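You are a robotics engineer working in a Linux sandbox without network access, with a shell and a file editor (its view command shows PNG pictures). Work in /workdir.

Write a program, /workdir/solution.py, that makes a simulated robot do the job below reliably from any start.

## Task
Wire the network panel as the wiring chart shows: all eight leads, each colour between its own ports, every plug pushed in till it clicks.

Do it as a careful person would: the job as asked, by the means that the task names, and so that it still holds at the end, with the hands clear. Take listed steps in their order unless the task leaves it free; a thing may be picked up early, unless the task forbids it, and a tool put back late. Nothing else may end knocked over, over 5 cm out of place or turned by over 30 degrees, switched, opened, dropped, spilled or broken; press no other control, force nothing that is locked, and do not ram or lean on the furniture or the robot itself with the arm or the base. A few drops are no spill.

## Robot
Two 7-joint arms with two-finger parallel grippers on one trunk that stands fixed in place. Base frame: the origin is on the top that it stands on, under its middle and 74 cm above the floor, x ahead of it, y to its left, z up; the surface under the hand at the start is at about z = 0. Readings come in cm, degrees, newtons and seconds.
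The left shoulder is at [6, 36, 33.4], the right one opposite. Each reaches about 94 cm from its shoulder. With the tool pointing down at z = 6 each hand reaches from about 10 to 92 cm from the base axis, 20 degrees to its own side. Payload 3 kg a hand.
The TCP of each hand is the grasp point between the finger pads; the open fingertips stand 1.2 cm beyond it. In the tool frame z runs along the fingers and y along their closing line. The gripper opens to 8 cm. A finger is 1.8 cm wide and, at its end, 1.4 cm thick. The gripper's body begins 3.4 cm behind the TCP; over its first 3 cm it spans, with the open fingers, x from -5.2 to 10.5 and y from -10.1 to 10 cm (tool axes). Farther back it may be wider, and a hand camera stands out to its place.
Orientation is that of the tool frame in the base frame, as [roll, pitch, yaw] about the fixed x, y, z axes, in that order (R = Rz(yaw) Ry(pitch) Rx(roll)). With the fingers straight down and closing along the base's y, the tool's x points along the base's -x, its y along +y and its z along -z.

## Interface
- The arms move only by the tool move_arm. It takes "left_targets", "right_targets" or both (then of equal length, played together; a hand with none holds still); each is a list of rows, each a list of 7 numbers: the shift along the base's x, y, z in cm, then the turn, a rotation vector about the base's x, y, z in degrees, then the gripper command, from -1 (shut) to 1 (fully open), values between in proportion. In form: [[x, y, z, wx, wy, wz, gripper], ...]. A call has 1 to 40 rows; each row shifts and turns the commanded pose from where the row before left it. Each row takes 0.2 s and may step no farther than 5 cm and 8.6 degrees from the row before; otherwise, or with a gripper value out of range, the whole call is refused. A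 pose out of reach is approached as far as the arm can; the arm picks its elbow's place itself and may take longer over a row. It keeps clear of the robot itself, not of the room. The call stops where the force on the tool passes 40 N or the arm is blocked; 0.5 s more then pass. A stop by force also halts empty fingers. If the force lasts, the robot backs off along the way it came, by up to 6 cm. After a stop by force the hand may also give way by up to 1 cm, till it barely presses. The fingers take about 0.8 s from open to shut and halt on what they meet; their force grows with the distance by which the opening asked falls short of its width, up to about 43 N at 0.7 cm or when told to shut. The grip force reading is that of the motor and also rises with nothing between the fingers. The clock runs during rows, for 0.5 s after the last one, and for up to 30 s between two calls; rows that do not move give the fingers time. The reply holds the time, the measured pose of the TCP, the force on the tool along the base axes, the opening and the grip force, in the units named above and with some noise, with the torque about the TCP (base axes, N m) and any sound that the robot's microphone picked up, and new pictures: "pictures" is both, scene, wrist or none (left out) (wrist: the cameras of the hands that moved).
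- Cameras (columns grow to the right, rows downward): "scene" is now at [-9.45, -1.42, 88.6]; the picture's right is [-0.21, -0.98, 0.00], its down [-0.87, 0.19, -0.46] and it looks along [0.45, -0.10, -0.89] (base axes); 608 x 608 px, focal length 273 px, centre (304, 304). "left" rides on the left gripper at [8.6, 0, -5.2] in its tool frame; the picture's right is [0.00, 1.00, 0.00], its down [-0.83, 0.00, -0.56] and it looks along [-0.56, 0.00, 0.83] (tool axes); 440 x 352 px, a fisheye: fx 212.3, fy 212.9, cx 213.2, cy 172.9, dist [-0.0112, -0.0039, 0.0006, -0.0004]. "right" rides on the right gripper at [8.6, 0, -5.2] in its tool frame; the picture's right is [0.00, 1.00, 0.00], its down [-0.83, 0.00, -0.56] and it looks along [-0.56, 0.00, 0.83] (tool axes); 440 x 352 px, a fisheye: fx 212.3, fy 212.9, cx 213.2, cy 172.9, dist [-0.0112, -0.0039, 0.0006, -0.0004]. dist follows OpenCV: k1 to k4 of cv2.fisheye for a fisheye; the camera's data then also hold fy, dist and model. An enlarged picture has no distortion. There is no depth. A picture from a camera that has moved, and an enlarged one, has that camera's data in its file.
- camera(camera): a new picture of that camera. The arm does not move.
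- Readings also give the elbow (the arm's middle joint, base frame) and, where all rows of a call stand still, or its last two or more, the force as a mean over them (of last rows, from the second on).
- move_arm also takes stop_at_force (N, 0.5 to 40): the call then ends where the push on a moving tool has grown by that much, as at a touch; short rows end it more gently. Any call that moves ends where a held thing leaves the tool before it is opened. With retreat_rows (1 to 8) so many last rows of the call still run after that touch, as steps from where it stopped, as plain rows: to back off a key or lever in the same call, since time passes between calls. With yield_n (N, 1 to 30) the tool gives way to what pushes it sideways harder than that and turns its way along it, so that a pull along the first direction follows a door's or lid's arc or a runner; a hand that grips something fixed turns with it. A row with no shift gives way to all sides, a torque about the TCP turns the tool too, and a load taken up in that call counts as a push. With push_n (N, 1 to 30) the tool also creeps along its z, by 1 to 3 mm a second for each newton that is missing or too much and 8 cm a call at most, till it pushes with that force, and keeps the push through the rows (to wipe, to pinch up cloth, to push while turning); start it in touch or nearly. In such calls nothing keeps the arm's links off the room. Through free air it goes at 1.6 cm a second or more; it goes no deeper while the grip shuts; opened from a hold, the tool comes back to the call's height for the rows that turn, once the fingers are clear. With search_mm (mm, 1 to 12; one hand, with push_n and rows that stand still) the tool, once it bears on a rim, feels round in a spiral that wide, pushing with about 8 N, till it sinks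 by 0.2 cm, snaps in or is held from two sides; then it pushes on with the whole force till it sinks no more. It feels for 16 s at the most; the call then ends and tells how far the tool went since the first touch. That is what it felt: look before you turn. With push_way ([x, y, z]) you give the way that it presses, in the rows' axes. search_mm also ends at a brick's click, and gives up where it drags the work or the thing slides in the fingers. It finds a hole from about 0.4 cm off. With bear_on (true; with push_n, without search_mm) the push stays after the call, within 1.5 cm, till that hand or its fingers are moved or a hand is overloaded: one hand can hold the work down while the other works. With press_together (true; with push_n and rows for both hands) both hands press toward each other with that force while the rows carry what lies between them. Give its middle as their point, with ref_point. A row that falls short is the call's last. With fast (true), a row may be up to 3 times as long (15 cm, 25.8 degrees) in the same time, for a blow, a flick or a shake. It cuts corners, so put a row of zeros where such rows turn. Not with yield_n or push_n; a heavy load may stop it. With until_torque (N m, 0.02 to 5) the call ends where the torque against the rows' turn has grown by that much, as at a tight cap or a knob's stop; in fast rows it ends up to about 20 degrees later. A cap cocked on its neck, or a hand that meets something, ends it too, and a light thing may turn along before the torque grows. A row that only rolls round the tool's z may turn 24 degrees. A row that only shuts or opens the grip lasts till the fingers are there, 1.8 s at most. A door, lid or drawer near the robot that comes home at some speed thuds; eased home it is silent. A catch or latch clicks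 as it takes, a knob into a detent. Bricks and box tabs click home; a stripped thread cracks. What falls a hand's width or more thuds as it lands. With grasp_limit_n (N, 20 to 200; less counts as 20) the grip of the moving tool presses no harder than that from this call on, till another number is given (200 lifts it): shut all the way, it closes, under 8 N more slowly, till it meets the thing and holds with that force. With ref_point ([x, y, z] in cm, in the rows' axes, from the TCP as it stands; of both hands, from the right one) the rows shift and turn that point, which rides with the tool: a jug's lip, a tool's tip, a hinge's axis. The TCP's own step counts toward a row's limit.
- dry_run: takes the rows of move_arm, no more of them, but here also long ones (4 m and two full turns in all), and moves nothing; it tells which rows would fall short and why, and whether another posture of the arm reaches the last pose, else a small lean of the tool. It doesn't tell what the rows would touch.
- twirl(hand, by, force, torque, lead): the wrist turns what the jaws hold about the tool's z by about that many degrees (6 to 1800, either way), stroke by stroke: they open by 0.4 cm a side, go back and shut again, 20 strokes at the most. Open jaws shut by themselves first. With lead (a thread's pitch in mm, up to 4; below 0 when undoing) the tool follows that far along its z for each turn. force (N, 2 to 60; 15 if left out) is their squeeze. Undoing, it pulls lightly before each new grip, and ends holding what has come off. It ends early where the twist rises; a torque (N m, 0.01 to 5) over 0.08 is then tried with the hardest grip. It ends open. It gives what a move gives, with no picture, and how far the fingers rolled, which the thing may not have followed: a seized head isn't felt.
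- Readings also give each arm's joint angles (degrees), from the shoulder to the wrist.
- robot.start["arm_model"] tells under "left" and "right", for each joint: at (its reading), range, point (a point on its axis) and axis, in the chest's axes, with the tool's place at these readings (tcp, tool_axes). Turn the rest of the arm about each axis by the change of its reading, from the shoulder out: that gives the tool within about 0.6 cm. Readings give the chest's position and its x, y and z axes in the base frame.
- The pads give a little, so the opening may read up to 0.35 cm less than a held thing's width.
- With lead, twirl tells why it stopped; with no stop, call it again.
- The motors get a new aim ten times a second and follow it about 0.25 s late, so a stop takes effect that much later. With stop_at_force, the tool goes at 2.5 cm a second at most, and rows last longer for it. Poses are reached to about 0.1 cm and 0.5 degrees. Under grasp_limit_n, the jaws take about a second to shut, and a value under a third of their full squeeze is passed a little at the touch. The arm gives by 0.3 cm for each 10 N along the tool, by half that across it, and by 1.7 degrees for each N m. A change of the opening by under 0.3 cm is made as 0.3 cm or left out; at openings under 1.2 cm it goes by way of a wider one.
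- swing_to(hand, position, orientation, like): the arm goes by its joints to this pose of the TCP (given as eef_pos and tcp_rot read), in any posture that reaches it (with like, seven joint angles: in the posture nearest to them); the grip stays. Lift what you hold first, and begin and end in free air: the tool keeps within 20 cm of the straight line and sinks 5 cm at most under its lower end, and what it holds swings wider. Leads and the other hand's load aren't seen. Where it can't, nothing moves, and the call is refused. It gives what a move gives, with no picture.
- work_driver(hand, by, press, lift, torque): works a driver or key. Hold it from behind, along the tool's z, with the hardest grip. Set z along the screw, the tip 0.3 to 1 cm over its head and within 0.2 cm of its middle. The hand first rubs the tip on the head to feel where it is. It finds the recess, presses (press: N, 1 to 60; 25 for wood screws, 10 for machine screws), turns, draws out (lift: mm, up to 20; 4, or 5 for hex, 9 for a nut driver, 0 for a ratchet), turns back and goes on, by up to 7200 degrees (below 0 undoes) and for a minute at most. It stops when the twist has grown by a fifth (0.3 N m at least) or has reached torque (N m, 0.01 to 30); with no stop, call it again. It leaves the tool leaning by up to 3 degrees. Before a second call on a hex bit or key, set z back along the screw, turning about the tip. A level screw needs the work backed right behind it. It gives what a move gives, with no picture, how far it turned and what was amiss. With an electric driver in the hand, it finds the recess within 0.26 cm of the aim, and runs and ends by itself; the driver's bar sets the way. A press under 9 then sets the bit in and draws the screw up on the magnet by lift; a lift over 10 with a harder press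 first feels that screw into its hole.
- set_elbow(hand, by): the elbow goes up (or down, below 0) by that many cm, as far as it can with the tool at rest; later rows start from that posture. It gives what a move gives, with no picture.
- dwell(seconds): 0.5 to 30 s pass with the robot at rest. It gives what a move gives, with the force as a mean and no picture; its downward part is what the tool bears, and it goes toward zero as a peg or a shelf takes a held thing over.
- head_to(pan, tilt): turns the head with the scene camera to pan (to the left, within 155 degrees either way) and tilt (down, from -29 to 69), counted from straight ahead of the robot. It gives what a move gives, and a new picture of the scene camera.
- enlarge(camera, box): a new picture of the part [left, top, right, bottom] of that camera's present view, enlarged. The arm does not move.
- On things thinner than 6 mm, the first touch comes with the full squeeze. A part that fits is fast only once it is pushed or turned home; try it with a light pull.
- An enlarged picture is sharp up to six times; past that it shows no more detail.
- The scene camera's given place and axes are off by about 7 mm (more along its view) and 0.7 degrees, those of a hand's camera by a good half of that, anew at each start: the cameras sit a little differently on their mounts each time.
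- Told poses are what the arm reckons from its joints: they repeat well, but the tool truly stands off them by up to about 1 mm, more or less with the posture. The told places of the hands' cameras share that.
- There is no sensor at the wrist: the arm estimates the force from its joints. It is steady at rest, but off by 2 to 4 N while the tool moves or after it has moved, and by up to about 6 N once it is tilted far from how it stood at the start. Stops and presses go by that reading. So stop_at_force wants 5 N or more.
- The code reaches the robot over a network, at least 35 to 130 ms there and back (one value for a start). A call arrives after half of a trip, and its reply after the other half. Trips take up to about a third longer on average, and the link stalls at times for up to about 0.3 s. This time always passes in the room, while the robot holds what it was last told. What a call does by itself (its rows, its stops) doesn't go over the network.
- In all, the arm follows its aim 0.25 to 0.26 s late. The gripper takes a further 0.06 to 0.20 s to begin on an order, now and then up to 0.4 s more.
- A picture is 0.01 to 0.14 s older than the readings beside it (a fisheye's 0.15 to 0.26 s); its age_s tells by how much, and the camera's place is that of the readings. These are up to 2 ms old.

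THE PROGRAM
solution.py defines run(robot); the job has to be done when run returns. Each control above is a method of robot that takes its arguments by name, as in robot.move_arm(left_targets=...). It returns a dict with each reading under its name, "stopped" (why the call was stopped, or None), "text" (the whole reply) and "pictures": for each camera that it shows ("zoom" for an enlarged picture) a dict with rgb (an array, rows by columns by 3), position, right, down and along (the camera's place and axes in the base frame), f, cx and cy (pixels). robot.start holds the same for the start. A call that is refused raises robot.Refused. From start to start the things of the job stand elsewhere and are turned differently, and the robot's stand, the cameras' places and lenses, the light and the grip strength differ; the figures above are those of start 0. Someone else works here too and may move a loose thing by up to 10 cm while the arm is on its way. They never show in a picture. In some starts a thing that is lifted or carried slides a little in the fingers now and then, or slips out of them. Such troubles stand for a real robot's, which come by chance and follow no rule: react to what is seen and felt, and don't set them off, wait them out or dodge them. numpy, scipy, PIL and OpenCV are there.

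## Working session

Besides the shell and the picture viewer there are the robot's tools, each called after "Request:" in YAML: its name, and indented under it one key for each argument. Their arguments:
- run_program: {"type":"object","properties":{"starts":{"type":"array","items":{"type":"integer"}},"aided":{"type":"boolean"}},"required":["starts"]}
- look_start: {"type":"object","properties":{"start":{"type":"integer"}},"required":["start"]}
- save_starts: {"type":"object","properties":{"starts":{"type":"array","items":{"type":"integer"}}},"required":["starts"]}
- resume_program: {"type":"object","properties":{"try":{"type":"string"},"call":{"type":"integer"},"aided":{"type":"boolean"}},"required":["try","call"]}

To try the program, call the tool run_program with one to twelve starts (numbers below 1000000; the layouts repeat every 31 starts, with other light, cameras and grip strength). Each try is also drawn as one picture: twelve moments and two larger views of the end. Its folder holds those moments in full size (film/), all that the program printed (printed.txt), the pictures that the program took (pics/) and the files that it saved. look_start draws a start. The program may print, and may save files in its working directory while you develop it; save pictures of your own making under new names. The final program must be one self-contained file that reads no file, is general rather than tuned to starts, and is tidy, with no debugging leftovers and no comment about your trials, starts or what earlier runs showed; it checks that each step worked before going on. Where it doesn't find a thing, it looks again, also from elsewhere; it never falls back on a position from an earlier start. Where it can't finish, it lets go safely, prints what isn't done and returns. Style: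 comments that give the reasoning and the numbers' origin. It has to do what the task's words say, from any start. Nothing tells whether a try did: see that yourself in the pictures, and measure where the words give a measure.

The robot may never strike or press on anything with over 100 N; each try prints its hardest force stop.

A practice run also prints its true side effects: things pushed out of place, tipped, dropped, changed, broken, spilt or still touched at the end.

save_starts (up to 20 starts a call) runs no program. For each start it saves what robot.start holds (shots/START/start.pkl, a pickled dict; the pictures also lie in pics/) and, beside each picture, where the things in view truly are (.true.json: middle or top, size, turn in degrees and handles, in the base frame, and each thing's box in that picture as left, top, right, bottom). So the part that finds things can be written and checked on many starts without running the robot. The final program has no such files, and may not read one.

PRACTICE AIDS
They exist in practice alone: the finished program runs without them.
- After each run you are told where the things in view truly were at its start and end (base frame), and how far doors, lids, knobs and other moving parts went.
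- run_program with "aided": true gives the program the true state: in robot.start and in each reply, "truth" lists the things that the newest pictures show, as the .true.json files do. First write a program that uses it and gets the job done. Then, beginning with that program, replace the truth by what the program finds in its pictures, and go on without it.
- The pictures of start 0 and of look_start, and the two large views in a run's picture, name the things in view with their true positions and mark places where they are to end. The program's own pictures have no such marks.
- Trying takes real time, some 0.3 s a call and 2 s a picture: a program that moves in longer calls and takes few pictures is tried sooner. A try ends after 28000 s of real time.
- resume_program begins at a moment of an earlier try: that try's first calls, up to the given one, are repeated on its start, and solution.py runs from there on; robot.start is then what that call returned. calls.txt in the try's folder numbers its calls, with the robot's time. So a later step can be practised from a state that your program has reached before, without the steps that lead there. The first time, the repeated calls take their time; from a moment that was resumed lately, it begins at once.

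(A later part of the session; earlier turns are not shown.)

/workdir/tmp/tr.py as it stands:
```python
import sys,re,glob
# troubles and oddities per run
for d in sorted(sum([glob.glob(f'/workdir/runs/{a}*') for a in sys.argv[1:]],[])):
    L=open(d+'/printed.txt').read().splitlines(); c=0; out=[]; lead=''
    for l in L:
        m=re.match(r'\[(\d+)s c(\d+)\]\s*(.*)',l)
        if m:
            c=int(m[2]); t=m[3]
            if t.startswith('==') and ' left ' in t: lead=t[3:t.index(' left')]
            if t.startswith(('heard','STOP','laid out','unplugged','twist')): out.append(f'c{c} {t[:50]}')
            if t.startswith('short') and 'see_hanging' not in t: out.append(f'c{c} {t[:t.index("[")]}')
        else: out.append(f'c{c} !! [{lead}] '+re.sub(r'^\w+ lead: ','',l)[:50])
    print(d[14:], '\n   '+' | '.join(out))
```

Request:
run_program:
  starts: [36,38,5,7,125,126,128,130]

```text
start 36: the program ran to its end; ended at 880 s after 564 calls; force stops 0; side effects: none; picture: runs/040_start36/film.png
truly, at the start (base frame, cm): yellow network lead middle [36.3, 29.9, 0.6]; yellow network plug middle [24.1, 32.0, 0.7], turned -99.0 degrees; yellow network plug middle [48.6, 28.1, 0.7], turned -99.0 degrees; white usb lead middle [45.1, 32.4, 0.2]; white usb plug middle [33.1, 30.5, 0.5], turned -81.0 degrees; white usb plug middle [57.2, 34.3, 0.5], turned -81.0 degrees; black power lead middle [32.1, 37.8, 0.7]; black power plug middle [20.5, 33.7, 0.6], turned 107.0 degrees; black power plug middle [42.8, 43.3, 0.6], turned 122.0 degrees; black power lead middle [35.2, 42.3, 0.2]; black power plug middle [23.1, 44.4, 0.6], turned -97.0 degrees; black power plug middle [47.2, 39.6, 0.6], turned -104.0 degrees; blue network lead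 middle [42.9, -23.7, 0.2]; blue network plug middle [30.5, -24.0, 0.7], turned -89.0 degrees; blue network plug middle [55.2, -23.4, 0.7], turned -89.0 degrees; green network lead middle [32.6, -26.3, 0.2]
truly, at the end (base frame, cm): yellow network lead middle [36.7, 11.9, 9.3]; yellow network plug middle [33.1, 4.8, 4.5], turned 95.0 degrees; yellow network plug middle [42.8, 19.1, 4.6], turned -83.0 degrees; white usb lead middle [29.8, 12.8, 10.4]; white usb plug middle [32.7, 8.2, 4.8], turned 96.0 degrees; white usb plug middle [31.8, 16.2, 4.7], turned -84.0 degrees; black power lead middle [37.7, 3.9, 10.9]; black power plug middle [33.5, 1.4, 4.7], turned -51.0 degrees; black power plug middle [44.4, 4.4, 4.7], turned 76.0 degrees; black power lead middle [42.4, -4.8, 9.6]; black power plug middle [46.0, -9.9, 4.7], turned 49.0 degrees; black power plug middle [45.2, -2.7, 4.7], turned -141.0 degrees; blue network lead middle [38.9, -7.7, 7.3]; blue network plug middle [33.8, -2.0, 4.6], turned 96.0 degrees; blue network plug middle [46.4, -13.7, 4.5], turned -83.0 degrees; green network lead middle [31.6, -10.5, 9.9]
2  -61]
[731s c465]  hang right [-0.7 -0.5 16.4] ax[-6.  3.] hd8 [(1, 0.72, 0.8, 0.02)] [0.72]
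[731s c466]  plan c0.3 hd-126 roll-12 gap8  
[738s c470]   shut 1.13
[741s c472]   grip right [ 0.07  0.03 -1.87] 0.81
[741s c473] joints stage left [ 13 -21 -23] [-82 -37 128]
[746s c474] joints port left [31 19 -8] [-82 -18 124]
[746s c475]   grip left [ 0.07 -0.04 -1.98] 0.81
[746s c476]   port [ 0.08 -0.  ]
[750s c478]    press 20  off [0.1 0. ] depth 0.93 [-0.3 -0.   0.1] SNAP
[762s c482] joints port right [  1 -21 -22] [-105  -47  141]
[762s c483]   grip right [ 0.07 -0.03 -1.9 ] 0.81
[762s c484]   port [-0.11 -0.  ]
[766s c486]    press 20  off [-0.09  0.02] depth 0.89 [ 0.1 -0.4  0.1] SNAP
[778s c490] swing right [-139   37  123  139  -33   67  -85] [ -12  -20  -10  141   -4   58 -109]
[778s c492]  panel [-0.04  0.01] -0.0 chart [24.2  3.6]
[778s c492] == SUPPLY D left power 0
[778s c492] == DOORBELL POWER right power -55
[790s c506]  gripped left power lean 0 skew 15 [47.3 39.5  1.6] moved [ 0.1 -0.1] 1.06 [(0.89, 0.0)]
[790s c507] no reach <genexpr> {'left': [39.0, 39.0, 42.0]} 
[808s c517]  hang right [-0.3 -0.5 16. ] ax[-5.  1.] hd-5 [(1, 0.69, 0.79, 0.04)] [0.69]
[808s c518]  plan c0.3 hd-90 roll-16 gap13  
[814s c522]   shut 1.1
[816s c524]   grip right [ 0.33  0.02 -2.04] 0.77
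[834s c535]  hang left [-0.4  0.9  6.5] ax[-2. -7.] hd-11 [(1, 0.8, 0.81, 0.04)] [0.8]
[834s c536]  plan c0.4 hd125 roll12 gap9  
[842s c540]   shut 1.1
[844s c542]   grip left [ 0.23 -0.07 -1.92] 0.81
[847s c543] elbow left [ 47 -36 -58 152 -13  52 -86] [  -5  -20   -5  151   23   54 -114] [-0.    0.    0.03] clock: 846.8
[848s c544] elbow right [ 33  28  25 100   0  38 -36] [ 33  28  25 100   0  39 -36] [-0.   -0.01 -0.04] clock: 847.7
[848s c545] joints stage right [ -5 -20  -5] [33 28 25]
[852s c546] joints port right [17  5 23] [ 5 19 20]
[852s c547]   grip right [ 0.21  0.02 -1.95] 0.83
[852s c548]   port [-0.03  0.08]
[856s c550]    press 20  off [ 0.03 -0.03] depth 0.7 [-0.2  0.4 -0.3] 
[858s c551]    press 28  off [ 0.03 -0.05] depth 0.9 [ 0.   0.4 -0.4] SNAP
[868s c555] joints port left [14 36 26] [-21 -19   0]
[868s c556]   grip left [ 0.19 -0.06 -1.92] 0.79
[868s c557]   port [ 0.07 -0.01]
[872s c559]    press 20  off [-0.21  0.02] depth 0.99 [ 0.8 -0.5  0.4] SNAP
[880s c564]  panel [0.03 0.  ] -0.0 chart [24.3  3.6]
all eight leads are plugged in
[880s c564] wall 2043 {'move_arm': 1574, 'enlarge': 236, 'dry_run': 53, 'swing_to': 16, 'dwell': 69, 'set_elbow': 27}

start 38: the program ran to its end; ended at 894 s after 576 calls; force stops 0; side effects: none; picture: runs/040_start38/film.png
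truly, at the start (base frame, cm): yellow network lead middle [39.2, 11.6, 0.2]; yellow network plug middle [26.8, 11.8, 0.7], turned -91.0 degrees; yellow network plug middle [51.6, 11.4, 0.7], turned -91.0 degrees; white usb lead middle [30.5, 16.3, 0.2]; white usb plug middle [18.4, 15.2, 0.5], turned -84.0 degrees; white usb plug middle [42.7, 17.5, 0.5], turned -84.0 degrees; black power lead middle [31.7, 22.1, 0.2]; black power plug middle [19.4, 22.8, 0.6], turned -93.0 degrees; black power plug middle [43.8, 21.4, 0.6], turned -93.0 degrees; black power lead middle [38.8, 26.8, 0.2]; black power plug middle [26.6, 28.2, 0.6], turned -97.0 degrees; black power plug middle [50.9, 25.3, 0.6], turned -97.0 degrees; blue network lead middle [34.8, -38.3, 0.2]; blue network plug middle [22.4, -38.7, 0.7], turned -88.0 degrees; blue network plug middle [47.1, -37.8, 0.7], turned -88.0 degrees; green network lead middle [46.8, -39.6, 0.2]
truly, at the end (base frame, cm): yellow network lead middle [35.0, -3.4, 9.1]; yellow network plug middle [31.7, -10.6, 4.5], turned 96.0 degrees; yellow network plug middle [41.3, 3.7, 4.5], turned -83.0 degrees; white usb lead middle [28.8, -2.7, 10.8]; white usb plug middle [31.3, -7.3, 4.7], turned 98.0 degrees; white usb plug middle [30.3, 0.8, 4.7], turned -82.0 degrees; black power lead middle [36.6, -12.2, 8.9]; black power plug middle [32.2, -14.0, 4.7], turned 130.0 degrees; black power plug middle [43.1, -10.9, 4.7], turned -64.0 degrees; black power lead middle [37.0, -20.7, 7.5]; black power plug middle [33.6, -26.8, 4.7], turned 108.0 degrees; black power plug middle [43.4, -14.4, 4.7], turned -85.0 degrees; blue network lead middle [37.4, -23.1, 7.4]; blue network plug middle [32.5, -17.4, 4.5], turned 98.0 degrees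; blue network plug middle [45.2, -29.1, 4.5], turned -83.0 degrees; green network lead middle [31.2, -26.5, 10.1]
0.7 -0.9 16.7] ax[-5.  4.] hd5 [(1, 0.72, 0.71, 0.03)] [0.72]
[750s c480]  plan c0.3 hd-107 roll-16 gap9  
[756s c484]   shut 1.1
[759s c486]   grip right [ 0.25  0.   -1.98] 0.76
[760s c487] elbow left [ -21  -23   26  152   38   54 -111] [   0  -21    5  153   29   50 -104] [0.   0.02 0.02] clock: 760.4
[761s c488] elbow right [ 19  15  32 118   8  35 -47] [ 19  15  32 118   8  35 -47] [-0.02  0.01  0.04] clock: 761.3
[761s c489] joints stage left [  0 -21   5] [19 15 32]
[766s c490] joints port left [14 29 24] [ 5 -4 22]
[766s c491]   grip left [ 0.25  0.09 -1.84] 0.79
[766s c492]   port [ 0.04 -0.01]
[770s c494]    press 20  off [ 0.11 -0.02] depth 0.93 [-0.1 -0.1 -0.1] SNAP
[780s c498] joints port right [-24 -19   2] [ 7 17 23]
[780s c499]   grip right [ 0.27  0.04 -2.08] 0.81
[780s c500]   port [-0.    0.03]
[784s c502]    press 20  off [-0.19 -0.03] depth 0.98 [ 0.3 -0.  -0.1] SNAP
[791s c507]  panel [ 0.02 -0.01] -0.0 chart [21.  -1.6]
[791s c507] == SUPPLY D left power 55
[791s c507] == DOORBELL POWER right power -55
[802s c518]  gripped right power lean 0 skew -15 [ 47.  -53.    1.7] moved [0.4 0.1] 1.04 [(0.66, 0.08), (0.37, 0.0)]
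[821s c529]  hang left [0.4 1.5 6.2] ax[-3. -1.] hd-10 [(2, 0.51, 0.71, 0.05)] [0.35, 0.51]
[821s c530]  plan c0.6 hd90 roll20 gap14  
[828s c534]   shut 1.09
[830s c536]   grip left [ 0.57 -0.03 -1.91] 0.8
[848s c547]  hang right [-0.3 -1.1 16.1] ax[-3.  6.] hd4 [(1, 0.7, 0.77, 0.06)] [0.7]
[848s c548]  plan c0.4 hd-125 roll-16 gap9  
[855s c552]   shut 1.1
[858s c554]   grip right [ 0.27 -0.   -1.87] 0.74
[860s c555] elbow right [ -6  24  58 118 -12  35 -33] [ 22  15  30 118  10  34 -48] [-0.01  0.06 -0.02] clock: 859.6
[860s c556] joints stage right [ -4 -20   8] [22 15 30]
[864s c557] joints port right [19 20 31] [ 2 12  4]
[864s c558]   grip right [ 0.21  0.02 -1.89] 0.81
[864s c559]   port [-0.09  0.08]
[868s c561]    press 20  off [-0.01 -0.06] depth 0.52 [-0.7  0.3  0.1] 
[870s c562]    press 28  off [-0.   -0.03] depth 0.91 [-0.6  0.4  0.3] SNAP
[879s c566] joints port left [ 7 46 45] [-18 -19  -3]
[879s c567]   grip left [ 0.61  0.01 -1.92] 0.82
[879s c568]   port [-0.06 -0.01]
[883s c570]    press 20  off [-0.05  0.03] depth 0.48 [-0.3  0.7 -0.5] 
[885s c571]    press 28  off [-0.02  0.03] depth 0.96 [ 1.1  0.8 -0.4] SNAP
[894s c576]  panel [-0.04 -0.02] -0.0 chart [21.  -1.9]
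all eight leads are plugged in
[894s c576] wall 2134 {'move_arm': 1657, 'enlarge': 255, 'dry_run': 35, 'dwell': 84, 'set_elbow': 43}

start 5: the program ran to its end; ended at 871 s after 579 calls; force stops 0; side effects: none; picture: runs/040_start5/film.png
truly, at the start (base frame, cm): yellow network lead middle [36.3, 29.9, 0.6]; yellow network plug middle [24.1, 32.0, 0.7], turned -99.0 degrees; yellow network plug middle [48.6, 28.1, 0.7], turned -99.0 degrees; white usb lead middle [45.1, 32.4, 0.2]; white usb plug middle [33.1, 30.5, 0.5], turned -81.0 degrees; white usb plug middle [57.2, 34.3, 0.5], turned -81.0 degrees; black power lead middle [32.1, 37.8, 0.7]; black power plug middle [20.5, 33.7, 0.6], turned 107.0 degrees; black power plug middle [42.8, 43.3, 0.6], turned 122.0 degrees; black power lead middle [35.2, 42.3, 0.2]; black power plug middle [23.1, 44.4, 0.6], turned -97.0 degrees; black power plug middle [47.2, 39.6, 0.6], turned -104.0 degrees; blue network lead middle [42.9, -23.7, 0.2]; blue network plug middle [30.5, -24.0, 0.7], turned -89.0 degrees; blue network plug middle [55.2, -23.4, 0.7], turned -89.0 degrees; green network lead middle [32.6, -26.3, 0.2]
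truly, at the end (base frame, cm): yellow network lead middle [36.5, 11.9, 9.2]; yellow network plug middle [33.0, 4.9, 4.5], turned 96.0 degrees; yellow network plug middle [42.7, 19.1, 4.5], turned -83.0 degrees; white usb lead middle [29.6, 12.7, 10.3]; white usb plug middle [32.7, 8.2, 4.7], turned 95.0 degrees; white usb plug middle [31.8, 16.2, 4.7], turned -84.0 degrees; black power lead middle [37.5, 4.3, 10.7]; black power plug middle [33.5, 1.4, 4.7], turned -49.0 degrees; black power plug middle [44.3, 4.5, 4.7], turned 84.0 degrees; black power lead middle [42.2, -4.9, 9.4]; black power plug middle [46.0, -9.9, 4.7], turned 66.0 degrees; black power plug middle [45.1, -2.7, 4.7], turned -130.0 degrees; blue network lead middle [39.1, -7.5, 7.4]; blue network plug middle [33.8, -1.9, 4.5], turned 97.0 degrees; blue network plug middle [46.4, -13.8, 4.6], turned -83.0 degrees; green network lead middle [31.6, -10.6, 10.1]
ight [51.4 23.4 32.8] [-5.9 -0.   0. ] [ -0.  -0. -36.] [ -4 -29   6 142  -5  67 -86] [-111  -22  162   95   27   50  -56]
[727s c484]  hang right [-0.8 -0.3 16.6] ax[-8.  6.] hd6 [(1, 0.74, 0.78, 0.04)] [0.74]
[727s c485]  plan c0.2 hd-89 roll-12 gap10  
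[734s c489]   shut 1.11
[736s c491]   grip right [ 0.07 -0.03 -1.86] 0.81
[736s c492] joints stage left [  2 -20 -12] [-77 -42 120]
[741s c493] joints port left [20 19  3] [-74 -24 115]
[741s c494]   grip left [ 0.19  0.01 -1.97] 0.77
[741s c495]   port [0.01 0.  ]
[745s c497]    press 20  off [0.1 0. ] depth 0.93 [ 0.3 -0.4  0.1] SNAP
[756s c501] joints port right [-12 -20 -10] [-103  -47  139]
[756s c502]   grip right [ 0.01  0.03 -1.88] 0.79
[756s c503]   port [0.15 0.03]
[760s c505]    press 20  off [-0.08 -0.03] depth 0.96 [ 0.2 -0.  -0. ] SNAP
[773s c509] swing right [-137   38  122  139  -34   68  -84] [ -10  -20  -12  141   -5   58 -108]
[773s c511]  panel [-0.02 -0.01] 0.0 chart [24.2  3.6]
[773s c511] == SUPPLY D left power 0
[773s c511] == DOORBELL POWER right power -55
[784s c522]  gripped left power lean 0 skew 15 [46.8 39.6  1.7] moved [-0.2  0.1] 1.05 [(0.94, 0.0)]
[784s c523] no reach <genexpr> {'left': [39.0, 39.0, 42.0]} 
[802s c533]  hang right [-0.3  0.1 15.9] ax[-4.  1.] hd-2 [(1, 0.72, 0.81, 0.05)] [0.72]
[802s c534]  plan c0.3 hd-108 roll-16 gap12  
[808s c538]   shut 1.11
[811s c540]   grip right [ 0.35 -0.02 -1.79] 0.82
[827s c551]  hang left [-1.  -0.2  6.4] ax[-5. -9.] hd-16 [(1, 0.77, 0.81, 0.02)] [0.77]
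[827s c552]  plan c0.2 hd106 roll12 gap9  
[834s c556]   shut 1.11
[837s c558]   grip left [-0.33  0.13 -2.08] 0.79
[839s c559] elbow left [ 49 -38 -60 152 -16  52 -84] [  17  -22  -28  152   12   52 -106] [ 0.01 -0.01 -0.05] clock: 838.6
[839s c560] joints stage right [ 17 -22 -28] [36 27 22]
[843s c561] joints port right [40  4  0] [12 19 13]
[843s c562]   grip right [ 0.31 -0.01 -1.77] 0.84
[843s c563]   port [0.03 0.06]
[846s c565]    press 20  off [ 0.   -0.01] depth 0.51 [-0.1  0.3 -0.2] 
[849s c566]    press 28  off [ 0.01 -0.05] depth 0.97 [-0.3  0.1 -0.2] SNAP
[859s c570] joints port left [34 32  5] [-18 -20  -4]
[859s c571]   grip left [-0.23 -0.   -2.08] 0.79
[859s c572]   port [ 0.01 -0.01]
[863s c574]    press 20  off [ 0.   -0.01] depth 0.93 [ 0.   0.1 -0.2] SNAP
[871s c579]  panel [-0.01 -0.02] 0.0 chart [24.3  3.6]
all eight leads are plugged in
[871s c579] wall 2088 {'move_arm': 1623, 'enlarge': 246, 'dry_run': 55, 'swing_to': 13, 'dwell': 78, 'set_elbow': 29}

start 7: the program ran to its end; ended at 841 s after 542 calls; force stops 0; side effects: none; picture: runs/040_start7/film.png
truly, at the start (base frame, cm): yellow network lead middle [39.2, 11.6, 0.2]; yellow network plug middle [26.8, 11.8, 0.7], turned -91.0 degrees; yellow network plug middle [51.6, 11.4, 0.7], turned -91.0 degrees; white usb lead middle [30.5, 16.3, 0.2]; white usb plug middle [18.4, 15.2, 0.5], turned -84.0 degrees; white usb plug middle [42.6, 17.5, 0.5], turned -84.0 degrees; black power lead middle [31.7, 22.2, 0.2]; black power plug middle [19.4, 22.8, 0.6], turned -93.0 degrees; black power plug middle [43.8, 21.4, 0.6], turned -93.0 degrees; black power lead middle [38.8, 26.8, 0.2]; black power plug middle [26.6, 28.2, 0.6], turned -97.0 degrees; black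 power plug middle [50.9, 25.3, 0.6], turned -97.0 degrees; blue network lead middle [34.8, -38.3, 0.2]; blue network plug middle [22.4, -38.7, 0.7], turned -88.0 degrees; blue network plug middle [47.1, -37.8, 0.7], turned -88.0 degrees; green network lead middle [46.8, -39.5, 0.2]
truly, at the end (base frame, cm): yellow network lead middle [35.0, -3.4, 9.0]; yellow network plug middle [31.7, -10.6, 4.5], turned 97.0 degrees; yellow network plug middle [41.3, 3.7, 4.5], turned -82.0 degrees; white usb lead middle [28.7, -2.7, 10.7]; white usb plug middle [31.3, -7.3, 4.7], turned 96.0 degrees; white usb plug middle [30.3, 0.7, 4.7], turned -83.0 degrees; black power lead middle [37.3, -21.0, 7.8]; black power plug middle [33.7, -26.8, 4.7], turned 130.0 degrees; black power plug middle [43.5, -14.4, 4.7], turned -65.0 degrees; black power lead middle [36.2, -11.8, 8.5]; black power plug middle [32.1, -14.0, 4.7], turned 128.0 degrees; black power plug middle [43.1, -10.8, 4.7], turned -62.0 degrees; blue network lead middle [37.6, -22.9, 7.4]; blue network plug middle [32.5, -17.4, 4.5], turned 98.0 degrees; blue network plug middle [45.2, -29.1, 4.5], turned -83.0 degrees; green network lead middle [31.2, -26.5, 10.4]
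9]  plan c0.7 hd126 roll16 gap12  
[680s c433]   shut 1.09
[682s c435]   grip left [ 0.49  0.03 -2.01] 0.79
[699s c446]  hang right [-0.6  0.2 16.6] ax[-8.  7.] hd-7 [(1, 0.72, 0.79, 0.02)] [0.72]
[699s c447]  plan c0.2 hd-88 roll-12 gap10  
[706s c451]   shut 1.09
[708s c453]   grip right [ 0.49  0.02 -2.02] 0.78
[709s c454] elbow right [ 12  16  40 118   5  34 -45] [ 12  16  40 118   5  33 -45] [ 0.04 -0.04 -0.02] clock: 709.0
[709s c455] joints stage left [  1 -21   4] [12 16 40]
[714s c456] joints port left [14 30 25] [-4 -4 31]
[714s c457]   grip left [ 0.43 -0.1  -2.02] 0.78
[714s c458]   port [-0.    0.02]
[718s c460]    press 20  off [-0.02  0.  ] depth 0.91 [-0.3 -0.1  0.1] SNAP
[728s c464] joints port right [-27 -20   5] [-2 18 31]
[728s c465]   grip right [ 0.17 -0.03 -1.92] 0.85
[728s c466]   port [0.04 0.03]
[732s c468]    press 20  off [0.12 0.04] depth 0.92 [-0. -0. -0.] SNAP
[739s c473]  panel [-0.01 -0.01] 0.0 chart [21.  -1.9]
[739s c473] == SUPPLY D left power 55
[739s c473] == DOORBELL POWER right power -55
[750s c484]  gripped right power lean 0 skew -15 [ 46.6 -53.1   1.6] moved [0.1 0.2] 1.05 [(0.71, 0.08)]
[769s c495]  hang left [0.4 0.6 6.1] ax[-2.  1.] hd12 [(1, 0.77, 0.84, 0.07)] [0.77]
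[769s c496]  plan c0.4 hd127 roll16 gap11  
[776s c500]   shut 1.09
[779s c502]   grip left [ 0.51  0.01 -1.9 ] 0.8
[796s c513]  hang right [-0.9  0.2 16.7] ax[-7.  8.] hd12 [(1, 0.71, 0.81, 0.03)] [0.71]
[796s c514]  plan c0.2 hd-88 roll-12 gap10  
[802s c518]   shut 1.09
[805s c520]   grip right [ 0.25 -0.03 -1.95] 0.78
[806s c521] elbow right [ -8  25  61 118 -15  34 -31] [  9  17  43 118   2  33 -43] [-0.01  0.05  0.02] clock: 806.4
[806s c522] joints stage right [ -8 -21  13] [ 9 17 43]
[811s c523] joints port right [16 20 34] [-12  13  18]
[811s c524]   grip right [ 0.07 -0.01 -1.9 ] 0.82
[811s c525]   port [-0.05  0.06]
[815s c527]    press 20  off [ 0.05 -0.  ] depth 0.47 [-0.2  0.2 -0.2] 
[817s c528]    press 28  off [ 0.12 -0.  ] depth 0.91 [-0.1  0.2 -0.3] SNAP
[826s c532] joints port left [ 6 48 47] [-31 -20   9]
[826s c533]   grip left [ 0.27  0.   -1.87] 0.78
[826s c534]   port [-0.01 -0.03]
[830s c536]    press 20  off [0.11 0.03] depth 0.49 [ 0.   0.1 -0.1] 
[832s c537]    press 28  off [0.12 0.04] depth 0.91 [-0.9 -1.2 -0.3] SNAP
[841s c542]  panel [-0.02  0.04] 0.0 chart [21.  -1.8]
all eight leads are plugged in
[841s c542] wall 1913 {'move_arm': 1492, 'enlarge': 224, 'dry_run': 33, 'dwell': 69, 'set_elbow': 31, 'swing_to': 10}

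start 125: the program ran to its end; ended at 1250 s after 788 calls; force stops 0; side effects: none; picture: runs/040_start125/film.png
truly, at the start (base frame, cm): yellow network lead middle [39.3, 12.1, 0.2]; yellow network plug middle [26.9, 12.7, 0.7], turned -93.0 degrees; yellow network plug middle [51.6, 11.6, 0.7], turned -93.0 degrees; white usb lead middle [41.7, 18.5, 0.3]; white usb plug middle [29.4, 18.8, 0.6], turned -92.0 degrees; white usb plug middle [53.8, 18.1, 0.5], turned -92.0 degrees; black power lead middle [32.0, 18.6, 0.2]; black power plug middle [19.8, 17.9, 0.6], turned -87.0 degrees; black power plug middle [44.2, 19.1, 0.6], turned -87.0 degrees; black power lead middle [34.4, 29.1, 0.2]; black power plug middle [45.9, 33.0, 0.6], turned -71.0 degrees; blue network lead middle [31.6, -39.6, 0.2]; blue network plug middle [19.2, -40.3, 0.7], turned -87.0 degrees; blue network plug middle [44.0, -38.9, 0.7], turned -87.0 degrees; green network lead middle [40.4, -47.1, 0.5]; green network plug middle [27.5, -44.3, 0.7], turned -93.0 degrees
truly, at the end (base frame, cm): yellow network lead middle [34.9, -3.1, 9.0]; yellow network plug middle [40.8, 4.4, 4.5], turned 101.0 degrees; yellow network plug middle [32.2, -10.5, 4.6], turned -80.0 degrees; white usb lead middle [28.8, -2.9, 11.0]; white usb plug middle [31.6, -7.2, 4.7], turned 99.0 degrees; white usb plug middle [30.1, 0.6, 4.7], turned -78.0 degrees; black power lead middle [38.0, -19.9, 9.3]; black power plug middle [44.2, -13.6, 4.7], turned 50.0 degrees; black power plug middle [35.3, -26.6, 4.8], turned -46.0 degrees; black power lead middle [36.8, -10.7, 10.0]; black power plug middle [32.8, -13.9, 4.7], turned 137.0 degrees; black power plug middle [43.5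, -10.1, 4.7], turned -114.0 degrees; blue network lead middle [38.8, -22.7, 7.4]; blue network plug middle [33.5, -17.3, 4.5], turned 102.0 degrees; blue network plug middle [46.9, -28.1, 4.5], turned -79.0 degrees; green network lead middle [31.4, -26.3, 9.9]
left [-12  38  50] [ 8 -1 19]
[1112s c702]   grip left [ 0.11 -0.11 -1.97] 0.81
[1112s c703]   port [-0.03 -0.03]
[1116s c705]    press 20  off [ 0.02 -0.01] depth 0.96 [-0.   0.4  0.2] SNAP
[1127s c709] joints port right [-66 -26  41] [12 28 23]
[1127s c710]   grip right [ 0.47 -0.03 -1.93] 0.82
[1127s c711]   port [-0.08  0.  ]
[1131s c713]    press 20  off [-0.17 -0.01] depth 1.03 [-0.3 -0.4 -0.3] SNAP
[1139s c718]  panel [-0.04 -0.02] -0.0 chart [ 21.7 -10.6]
[1139s c718] == SUPPLY D left power 0
[1139s c718] == DOORBELL POWER right power -55
[1151s c729]  gripped right power lean 0 skew -15 [ 47.6 -52.6   1.7] moved [-0.2  0.1] 1.04 [(0.91, 0.16)]
[1172s c740]  hang left [0.3 0.8 6. ] ax[-6.  1.] hd-13 [(1, 0.8, 0.85, 0.05)] [0.8]
[1172s c741]  plan c0.3 hd90 roll16 gap13  
[1178s c745]   shut 1.1
[1180s c747]   grip left [ 0.61 -0.09 -2.02] 0.8
[1193s c753]   text: right hand out of reach, approached as far as the arm can: row 6 (row 6: the arm would meet the other arm; short by 2.0 cm and 7.0 degrees)
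[1193s c753] short see_hanging right [38.5 13.3 32.8] [ 1.1 -0.9 -1.5] [ 2. -1.  7.] [ -50  -50   55  137   32   78 -104] [-65   2 120 131   0  26  -1]
[1198s c758]  hang right [-0.5 -0.7 16.4] ax[-2.  7.] hd-7 [(1, 0.74, 0.81, 0.06)] [0.74]
[1198s c759]  plan c0.4 hd-125 roll-16 gap9  
[1206s c763]   shut 1.1
[1208s c765]   grip right [ 0.41 -0.03 -1.93] 0.82
[1210s c766] elbow left [ -48  -32   51  150   51   64 -121] [ -23  -23   28  152   38   55 -112] [-0.03 -0.   -0.03] clock: 1210.2
[1211s c767] elbow right [ -3  22  55 118  -8  34 -36] [  5  18  47 118  -1  34 -40] [-0.01  0.04 -0.05] clock: 1211.3
[1211s c768] joints stage right [-24 -23  28] [ 5 18 47]
[1216s c769] joints port right [ 6 22 42] [-21  16  27]
[1216s c770]   grip right [ 0.03 -0.05 -1.88] 0.83
[1216s c771]   port [-0.06  0.11]
[1220s c773]    press 20  off [0.14 0.02] depth 0.48 [-0.3  0.9  0.2] 
[1222s c774]    press 28  off [ 0.19 -0.  ] depth 0.89 [-0.2  1.   0.3] SNAP
[1233s c778] joints port left [ 6 65 56] [-41 -20  18]
[1233s c779]   grip left [-0.29 -0.11 -1.89] 0.8
[1233s c780]   port [-0.03  0.03]
[1237s c782]    press 20  off [0.16 0.01] depth 0.93 [0.3 0.4 0.1] SNAP
[1250s c786] swing left [-132   45  118  138  -41   72  -80] [ -12  -20   -9  141   -4   58 -109]
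[1250s c788]  panel [0.02 0.  ] -0.0 chart [ 21.8 -10.6]
all eight leads are plugged in
[1250s c788] wall 2982 {'move_arm': 2286, 'enlarge': 386, 'dry_run': 52, 'dwell': 125, 'set_elbow': 51, 'swing_to': 15}

start 126: the program ran to its end; ended at 850 s after 545 calls; force stops 0; side effects: none; picture: runs/040_start126/film.png
truly, at the start (base frame, cm): yellow network lead middle [38.0, 16.5, 0.2]; yellow network plug middle [25.6, 17.4, 0.7], turned -94.0 degrees; yellow network plug middle [50.3, 15.6, 0.7], turned -94.0 degrees; white usb lead middle [37.1, 21.2, 0.2]; white usb plug middle [24.8, 21.9, 0.5], turned -93.0 degrees; white usb plug middle [49.2, 20.5, 0.5], turned -93.0 degrees; black power lead middle [44.4, 24.4, 0.2]; black power plug middle [32.3, 25.9, 0.6], turned -97.0 degrees; black power plug middle [56.5, 22.8, 0.6], turned -97.0 degrees; black power lead middle [33.1, 31.7, 0.2]; black power plug middle [20.8, 31.9, 0.6], turned -91.0 degrees; black power plug middle [45.2, 31.4, 0.6], turned -91.0 degrees; blue network lead middle [31.6, -31.0, 0.3]; blue network plug middle [19.6, -28.1, 0.7], turned -103.0 degrees; blue network plug middle [43.7, -33.8, 0.7], turned -103.0 degrees; green network lead middle [32.3, -36.4, 0.2]
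truly, at the end (base frame, cm): yellow network lead middle [36.8, 1.7, 9.0]; yellow network plug middle [32.6, -4.9, 4.5], turned 89.0 degrees; yellow network plug middle [44.0, 7.9, 4.6], turned -90.0 degrees; white usb lead middle [30.7, 3.3, 10.7]; white usb plug middle [32.7, -1.6, 4.7], turned 89.0 degrees; white usb plug middle [32.8, 6.5, 4.7], turned -90.0 degrees; black power lead middle [36.8, -5.6, 9.5]; black power plug middle [32.5, -8.4, 4.7], turned 95.0 degrees; black power plug middle [43.7, -6.7, 4.7], turned -146.0 degrees; black power lead middle [36.1, -15.1, 9.4]; black power plug middle [32.3, -21.2, 4.7], turned 123.0 degrees; black power plug middle [43.6, -10.3, 4.8], turned -127.0 degrees; blue network lead middle [36.6, -18.6, 9.0]; blue network plug middle [32.5, -11.8, 4.5], turned 90.0 degrees; blue network plug middle [43.5, -25.0, 4.5], turned -91.0 degrees; green network lead middle [30.2, -20.6, 10.5]
c452]   text: right hand out of reach, approached as far as the arm can: row 7 (row 7: the arm would meet the other arm; short by 1.2 cm and 7.0 degrees)
[701s c452] short see_hanging right [51.4 18.8 32.6] [-5.9  0.  -0.1] [ -0.   0. -36.] [  1 -29   8 142  -5  68 -80] [-110  -16  160  104   28   48  -59]
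[703s c455]  hang right [-0.7 -0.5 16.6] ax[-8.  5.] hd-6 [(1, 0.69, 0.81, 0.05)] [0.69]
[703s c456]  plan c0.2 hd-107 roll-12 gap9  
[709s c460]   shut 1.12
[712s c462]   grip right [ 0.41  0.02 -1.98] 0.77
[712s c463] joints stage left [  8 -21 -11] [-79 -32 124]
[717s c464] joints port left [24 28 10] [-63  15  92]
[717s c465]   grip left [ 0.19 -0.15 -2.05] 0.75
[717s c466]   port [-0.06 -0.02]
[721s c468]    press 20  off [0.12 0.03] depth 0.81 [-0.3 -0.   0.3] SNAP
[733s c472] joints port right [-13 -20  -8] [-23  51  61]
[733s c473]   grip right [ 0.25 -0.1  -1.95] 0.72
[733s c474]   port [-0.19  0.03]
[737s c476]    press 20  off [0.06 0.05] depth 0.93 [ 0.  -0.1  0.1] SNAP
[749s c480] swing right [-135   41  120  139  -37   69  -83] [  -9  -20  -12  141   -5   58 -108]
[749s c482]  panel [0.01 0.04] -0.0 chart [23.   1.5]
[749s c482] == SUPPLY D left power 0
[749s c482] == DOORBELL POWER right power 0
[760s c490]  gripped right power lean 0 skew 0 [ 53.7 -41.1   1.6] moved [-0.  -0.1] 1.05 [(0.77, 0.0)]
[779s c500]  hang left [-0.1  0.3  6.1] ax[-1. -2.] hd-2 [(1, 0.83, 0.8, 0.03)] [0.83]
[779s c501]  plan c0.5 hd126 roll16 gap12  
[786s c505]   shut 1.12
[789s c507]   grip left [ 0.47 -0.1  -2.22] 0.77
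[805s c518]  hang right [-0.7  0.3 16.4] ax[-9.  8.] hd-2 [(1, 0.71, 0.81, 0.04)] [0.71]
[805s c519]  plan c0.2 hd-107 roll-12 gap9  
[812s c523]   shut 1.12
[814s c525]   grip right [ 0.31  0.03 -1.95] 0.73
[814s c526] joints stage right [  2 -21  -5] [50 20  4]
[820s c527] joints port right [26 15 22] [ 36  18 -19]
[820s c528]   grip right [ 0.19 -0.04 -1.89] 0.81
[820s c529]   port [-0.17 -0.04]
[824s c531]    press 20  off [0.17 0.02] depth 0.81 [ 0.3  0.1 -0.2] SNAP
[835s c535] joints port left [21 49 32] [  6 -22 -26]
[835s c536]   grip left [ 0.03 -0.11 -2.2 ] 0.78
[835s c537]   port [-0.12 -0.05]
[839s c539]    press 20  off [0.12 0.  ] depth 0.53 [-0.3  0.2 -0.1] 
[842s c540]    press 28  off [0.12 0.01] depth 0.95 [-0.3  0.3 -0.1] SNAP
[850s c545]  panel [-0.02 -0.02] -0.0 chart [23.   1.5]
all eight leads are plugged in
[850s c545] wall 2006 {'move_arm': 1586, 'enlarge': 246, 'dry_run': 36, 'dwell': 72, 'set_elbow': 20, 'swing_to': 4}

start 128: the program ran to its end; ended at 873 s after 554 calls; force stops 0; side effects: none; picture: runs/040_start128/film.png
truly, at the start (base frame, cm): yellow network lead middle [27.7, 14.2, 0.2]; yellow network plug middle [15.4, 12.6, 0.7], turned -82.0 degrees; yellow network plug middle [39.9, 15.8, 0.7], turned -82.0 degrees; white usb lead middle [41.4, 23.5, 0.3]; white usb plug middle [29.2, 23.0, 0.6], turned -89.0 degrees; white usb plug middle [53.7, 24.2, 0.5], turned -88.0 degrees; black power lead middle [35.4, 25.6, 0.3]; black power plug middle [23.1, 25.2, 0.6], turned -86.0 degrees; black power plug middle [47.5, 26.3, 0.6], turned -84.0 degrees; black power lead middle [43.9, 33.6, 0.2]; black power plug middle [32.1, 36.9, 0.6], turned -106.0 degrees; black power plug middle [55.6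, 30.3, 0.6], turned -106.0 degrees; blue network lead middle [39.0, -33.0, 0.2]; blue network plug middle [26.6, -32.9, 0.7], turned -91.0 degrees; blue network plug middle [51.4, -33.2, 0.7], turned -91.0 degrees; green network lead middle [33.9, -39.6, 0.2]
truly, at the end (base frame, cm): yellow network lead middle [36.9, 1.6, 9.0]; yellow network plug middle [33.0, -5.3, 4.5], turned 92.0 degrees; yellow network plug middle [43.8, 8.2, 4.5], turned -88.0 degrees; white usb lead middle [30.6, 2.8, 10.7]; white usb plug middle [32.9, -1.9, 4.7], turned 91.0 degrees; white usb plug middle [32.6, 6.1, 4.7], turned -88.0 degrees; black power lead middle [37.2, -5.8, 9.2]; black power plug middle [33.1, -8.7, 4.7], turned 125.0 degrees; black power plug middle [44.2, -6.5, 4.7], turned -125.0 degrees; black power lead middle [37.1, -15.2, 9.4]; black power plug middle [33.6, -21.6, 4.7], turned 100.0 degrees; black power plug middle [44.3, -10.1, 4.7], turned -144.0 degrees; blue network lead middle [37.6, -18.8, 8.9]; blue network plug middle [33.2, -12.1, 4.5], turned 93.0 degrees; blue network plug middle [44.9, -24.8, 4.5], turned -90.0 degrees; green network lead middle [31.3, -21.0, 10.6]
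ean 0 skew 0 [ 60.2 -48.8   1.5] moved [0.  0.1] 1.05 [(0.7, 0.0)]
[689s c439] swing right [-124   33  122  120  -28   80 -173] [ -43    1   26  104   11   79 -109]
[703s c447]  hang left [0.4 1.  6.3] ax[-1. -0.] hd9 [(1, 0.81, 0.81, 0.03)] [0.81]
[703s c448]  plan c0.6 hd126 roll16 gap12  
[710s c452]   shut 1.09
[713s c454]   grip left [ 0.51  0.   -2.01] 0.78
[730s c465]  hang right [-1.   0.  16.4] ax[-8.  6.] hd7 [(1, 0.69, 0.76, 0.02)] [0.69]
[730s c466]  plan c0.2 hd-89 roll-12 gap10  
[737s c470]   shut 1.09
[739s c472]   grip right [ 0.19 -0.06 -2.04] 0.77
[741s c473] elbow right [  8  28  49 109 -14  37 -29] [ 32  21  22 109   7  36 -43] [ 0.   -0.01  0.04] clock: 740.8
[741s c474] joints stage left [ -7 -21   4] [32 21 22]
[746s c475] joints port left [ 8 30 27] [15  1 18]
[746s c476]   grip left [ 0.55 -0.01 -1.95] 0.79
[746s c477]   port [-0.2 -0. ]
[750s c479]    press 20  off [0.04 0.  ] depth 0.89 [-0.1 -0.1  0.3] SNAP
[761s c483] joints port right [-31 -20   8] [16 30 21]
[761s c484]   grip right [ 0.27  0.   -2.04] 0.78
[761s c485]   port [-0.06  0.  ]
[765s c487]    press 20  off [-0.04 -0.01] depth 0.94 [ 0.2 -0.9 -0.9] SNAP
[773s c492]  panel [-0.02 -0.01] -0.0 chart [23.5 -4. ]
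[773s c492] == SUPPLY D left power 0
[773s c492] == DOORBELL POWER right power 0
[784s c500]  gripped right power lean -25 skew 0 [ 55.5 -43.3   1.5] moved [-0.2  0.1] 1.07 [(0.65, 0.0)]
[803s c510]  hang left [0.2 0.4 6.9] ax[ 0. -0.] hd8 [(1, 0.84, 0.82, 0.03)] [0.84]
[803s c511]  plan c0.8 hd126 roll20 gap11  
[811s c515]   shut 1.09
[813s c517]   grip left [ 0.39  0.01 -2.06] 0.77
[831s c528]  hang right [-0.8  0.1 16.7] ax[-13.  15.] hd-9 [(1, 0.72, 0.73, 0.04)] [0.72]
[831s c529]  plan c0.0 hd-88 roll-8 gap11  
[837s c533]   shut 1.09
[840s c535]   grip right [ 0.59 -0.12 -1.96] 0.77
[840s c536] joints stage right [-15 -21  12] [40 20 14]
[845s c537] joints port right [ 8 18 39] [22 19 -4]
[845s c538]   grip right [ 0.55 -0.04 -1.96] 0.79
[845s c539]   port [-0.07 -0.02]
[849s c541]    press 20  off [-0.05 -0.  ] depth 0.99 [ 0.1 -0.7  0.1] SNAP
[861s c545] joints port left [10 56 46] [ -7 -20 -14]
[861s c546]   grip left [ 0.47  0.02 -2.06] 0.81
[861s c547]   port [-0.16  0.  ]
[865s c549]    press 20  off [-0.03 -0.  ] depth 0.93 [-0.1 -0.1  0. ] SNAP
[873s c554]  panel [-0.01 -0.  ] -0.0 chart [23.5 -4. ]
all eight leads are plugged in
[873s c554] wall 1988 {'move_arm': 1555, 'enlarge': 249, 'dry_run': 30, 'dwell': 67, 'set_elbow': 34, 'swing_to': 8}

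start 130: the program ran to its end; ended at 962 s after 632 calls; force stops 0; side effects: none; picture: runs/040_start130/film.png
truly, at the start (base frame, cm): yellow network lead middle [33.0, 19.5, 0.3]; yellow network plug middle [20.6, 17.9, 0.7], turned -83.0 degrees; yellow network plug middle [45.2, 21.1, 0.7], turned -83.0 degrees; white usb lead middle [38.5, 26.6, 0.3]; white usb plug middle [26.3, 28.1, 0.6], turned -96.0 degrees; white usb plug middle [50.7, 25.2, 0.5], turned -97.0 degrees; black power lead middle [32.5, 30.7, 0.2]; black power plug middle [20.4, 29.7, 0.6], turned -83.0 degrees; black power plug middle [44.7, 31.4, 0.6], turned -86.0 degrees; black power lead middle [40.4, 35.2, 0.2]; black power plug middle [28.6, 38.3, 0.6], turned -105.0 degrees; black power plug middle [52.2, 32.1, 0.6], turned -105.0 degrees; blue network lead middle [29.2, -29.2, 0.2]; blue network plug middle [16.8, -30.3, 0.7], turned -85.0 degrees; blue network plug middle [41.5, -28.1, 0.7], turned -85.0 degrees; green network lead middle [42.1, -33.6, 0.2]
truly, at the end (base frame, cm): yellow network lead middle [38.6, 7.6, 7.4]; yellow network plug middle [34.4, 1.4, 4.5], turned 87.0 degrees; yellow network plug middle [46.3, 13.9, 4.5], turned -93.0 degrees; white usb lead middle [32.9, 9.7, 10.8]; white usb plug middle [34.6, 4.8, 4.7], turned 86.0 degrees; white usb plug middle [35.0, 12.8, 4.7], turned -94.0 degrees; black power lead middle [37.5, -8.9, 9.3]; black power plug middle [33.5, -14.9, 4.7], turned 121.0 degrees; black power plug middle [45.2, -4.4, 4.7], turned -132.0 degrees; black power lead middle [38.2, 0.3, 9.1]; black power plug middle [34.2, -2.0, 4.7], turned 108.0 degrees; black power plug middle [45.5, -0.9, 4.7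], turned -150.0 degrees; blue network lead middle [37.7, -12.4, 8.8]; blue network plug middle [34.0, -5.5, 4.5], turned 88.0 degrees; blue network plug middle [44.5, -19.1, 4.5], turned -93.0 degrees; green network lead middle [31.4, -14.0, 10.7]
  -4   58 -109]
[797s c516] joints port right [-12 -20 -10] [34 24  4]
[797s c517]   grip right [-0.09 -0.02 -1.68] 0.8
[797s c518]   port [ 0.03 -0.04]
[801s c520]    press 20  off [ 0.06 -0.05] depth 0.82 [0.1 0.2 0.1] SNAP
[808s c525]  panel [0.24 0.21] -0.7 chart [22.9 -3.6]
[808s c525] == SUPPLY D left power 0
[808s c525] == DOORBELL POWER right power 0
[819s c533]  gripped right power lean 0 skew 0 [ 41.7 -36.4   1.5] moved [0.1 0. ] 1.04 [(0.72, 0.0)]
[819s c534] no reach <genexpr> {'right': [34.0, -37.0, 42.0]} 
[836s c544]  hang left [ 0.  -0.7  5.9] ax[-2. -4.] hd5 [(1, 0.56, 0.63, 0.07)] [0.56]
[836s c545]  plan c0.3 hd125 roll12 gap12  
[844s c549]   shut 1.1
[846s c551]   grip left [-0.19  0.06 -1.56] 0.74
black lead: the plug sits badly in the fingers
[848s c554]  holds {'right': ('power', False), 'left': ('power', False)}
[865s c565]  hang right [-0.9 -0.8 17.2] ax[-8.  5.] hd28 [(1, 0.7, 0.64, 0.0)] [0.7]
[865s c566]  plan c0.2 hd-89 roll-12 gap10  
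[872s c570]   shut 1.1
[874s c572]   grip right [-0.05 -0.04 -1.85] 0.75
[891s c583]  hang left [-1.1 -0.5  6.2] ax[  8. -26.] hd14 [(1, 0.64, 0.83, 0.03)] [0.64]
[891s c584]  plan c0.0 hd90 roll0 gap13  
[898s c588]   shut 1.06
[900s c590]   grip left [ 0.81  0.09 -2.12] 0.74
black lead: the plug sits badly in the fingers
[902s c593]  holds {'right': ('power', True), 'left': ('power', False)}
[917s c604]  hang left [-1.1 -0.7  6. ] ax[  9. -24.] hd14 [(1, 0.78, 0.79, 0.03)] [0.78]
[917s c605]  plan c0.0 hd92 roll-4 gap13  
[924s c609]   shut 1.12
[926s c611]   grip left [ 0.27  0.07 -1.86] 0.71
[928s c612] elbow left [ 46 -39 -57 149 -14  56 -86] [  12  -23  -24  149   13   56 -107] [ 0.01 -0.04 -0.05] clock: 928.5
[930s c613] elbow right [ 26  30  34  96  -8  42 -30] [ 33  28  26  96  -1  42 -34] [ 0.01 -0.01 -0.01] clock: 929.5
[930s c614] joints stage right [ 13 -23 -24] [33 28 26]
[935s c615] joints port right [37 10  5] [ 8 21 15]
[935s c616]   grip right [-0.01 -0.04 -1.85] 0.8
[935s c617]   port [ 0.14 -0.03]
[939s c619]    press 20  off [ 0.12 -0.03] depth 0.92 [0.3 0.5 0.4] SNAP
[950s c623] joints port left [31 40 13] [-22 -20   0]
[950s c624]   grip left [ 0.33 -0.09 -1.9 ] 0.78
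[950s c625]   port [-0.05 -0.12]
[954s c627]    press 20  off [-0.08 -0.02] depth 1.0 [-0.   0.1  0.1] SNAP
[962s c632]  panel [0.27 0.17] -0.7 chart [23.  -3.7]
all eight leads are plugged in
[962s c632] wall 2185 {'move_arm': 1646, 'swing_to': 26, 'enlarge': 281, 'dry_run': 38, 'dwell': 93, 'set_elbow': 41}
```

```bash
cd /workdir; python tmp/tr.py 040; grep -c SNAP runs/040*/printed.txt | tr '\n' ' '
```

```text
040_start125 
   c197 !! [MODEM LAN] the plug sits badly in the fingers | c465 !! [SUPPLY C] the plug did not click into SUPPLY C | c473 heard: pop | c473 unplugged | c534 twist 0 > 15 cost 1.4 | c548 !! [MODEM POWER] the fingers closed to 0.0 cm | c567 !! [MODEM POWER] the fingers closed to 0.0 cm | c586 !! [MODEM POWER] the fingers closed to 0.0 cm | c608 !! [MODEM POWER] the plug sits badly in the fingers | c620 laid out | c648 twist 0 > 45 cost 3.7 | c788 !! [SUPPLY D] all eight leads are plugged in
040_start126 
   c545 !! [SUPPLY D] all eight leads are plugged in
040_start128 
   c50 !! [THERMOSTAT USB] the fingers closed to 0.0 cm | c554 !! [SUPPLY D] all eight leads are plugged in
040_start130 
   c328 !! [SUPPLY B] the plug sits badly in the fingers | c434 !! [MODEM POWER] it does not lie where it seemed to | c464 short take_hanging left  | c464 !! [MODEM POWER] a hand fell short of its aim | c551 !! [SUPPLY D] the plug sits badly in the fingers | c590 !! [SUPPLY D] the plug sits badly in the fingers | c632 !! [SUPPLY D] all eight leads are plugged in
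040_start36 
   c564 !! [SUPPLY D] all eight leads are plugged in
040_start38 
   c99 STOP stopped in row 12 (right hand): the force on  | c99 short grip_lying right  | c382 !! [SUPPLY C] the plug sits badly in the fingers | c576 !! [SUPPLY D] all eight leads are plugged in
040_start5 
   c329 !! [SUPPLY B] the plug sits badly in the fingers | c579 !! [SUPPLY D] all eight leads are plugged in
040_start7 
   c542 !! [SUPPLY D] all eight leads are plugged in
runs/040_start125/printed.txt:17 runs/040_start126/printed.txt:16 runs/040_start128/printed.txt:16 runs/040_start130/printed.txt:16 runs/040_start36/printed.txt:16 runs/040_start38/printed.txt:16 runs/040_start5/printed.txt:16 runs/040_start7/printed.txt:16 
```

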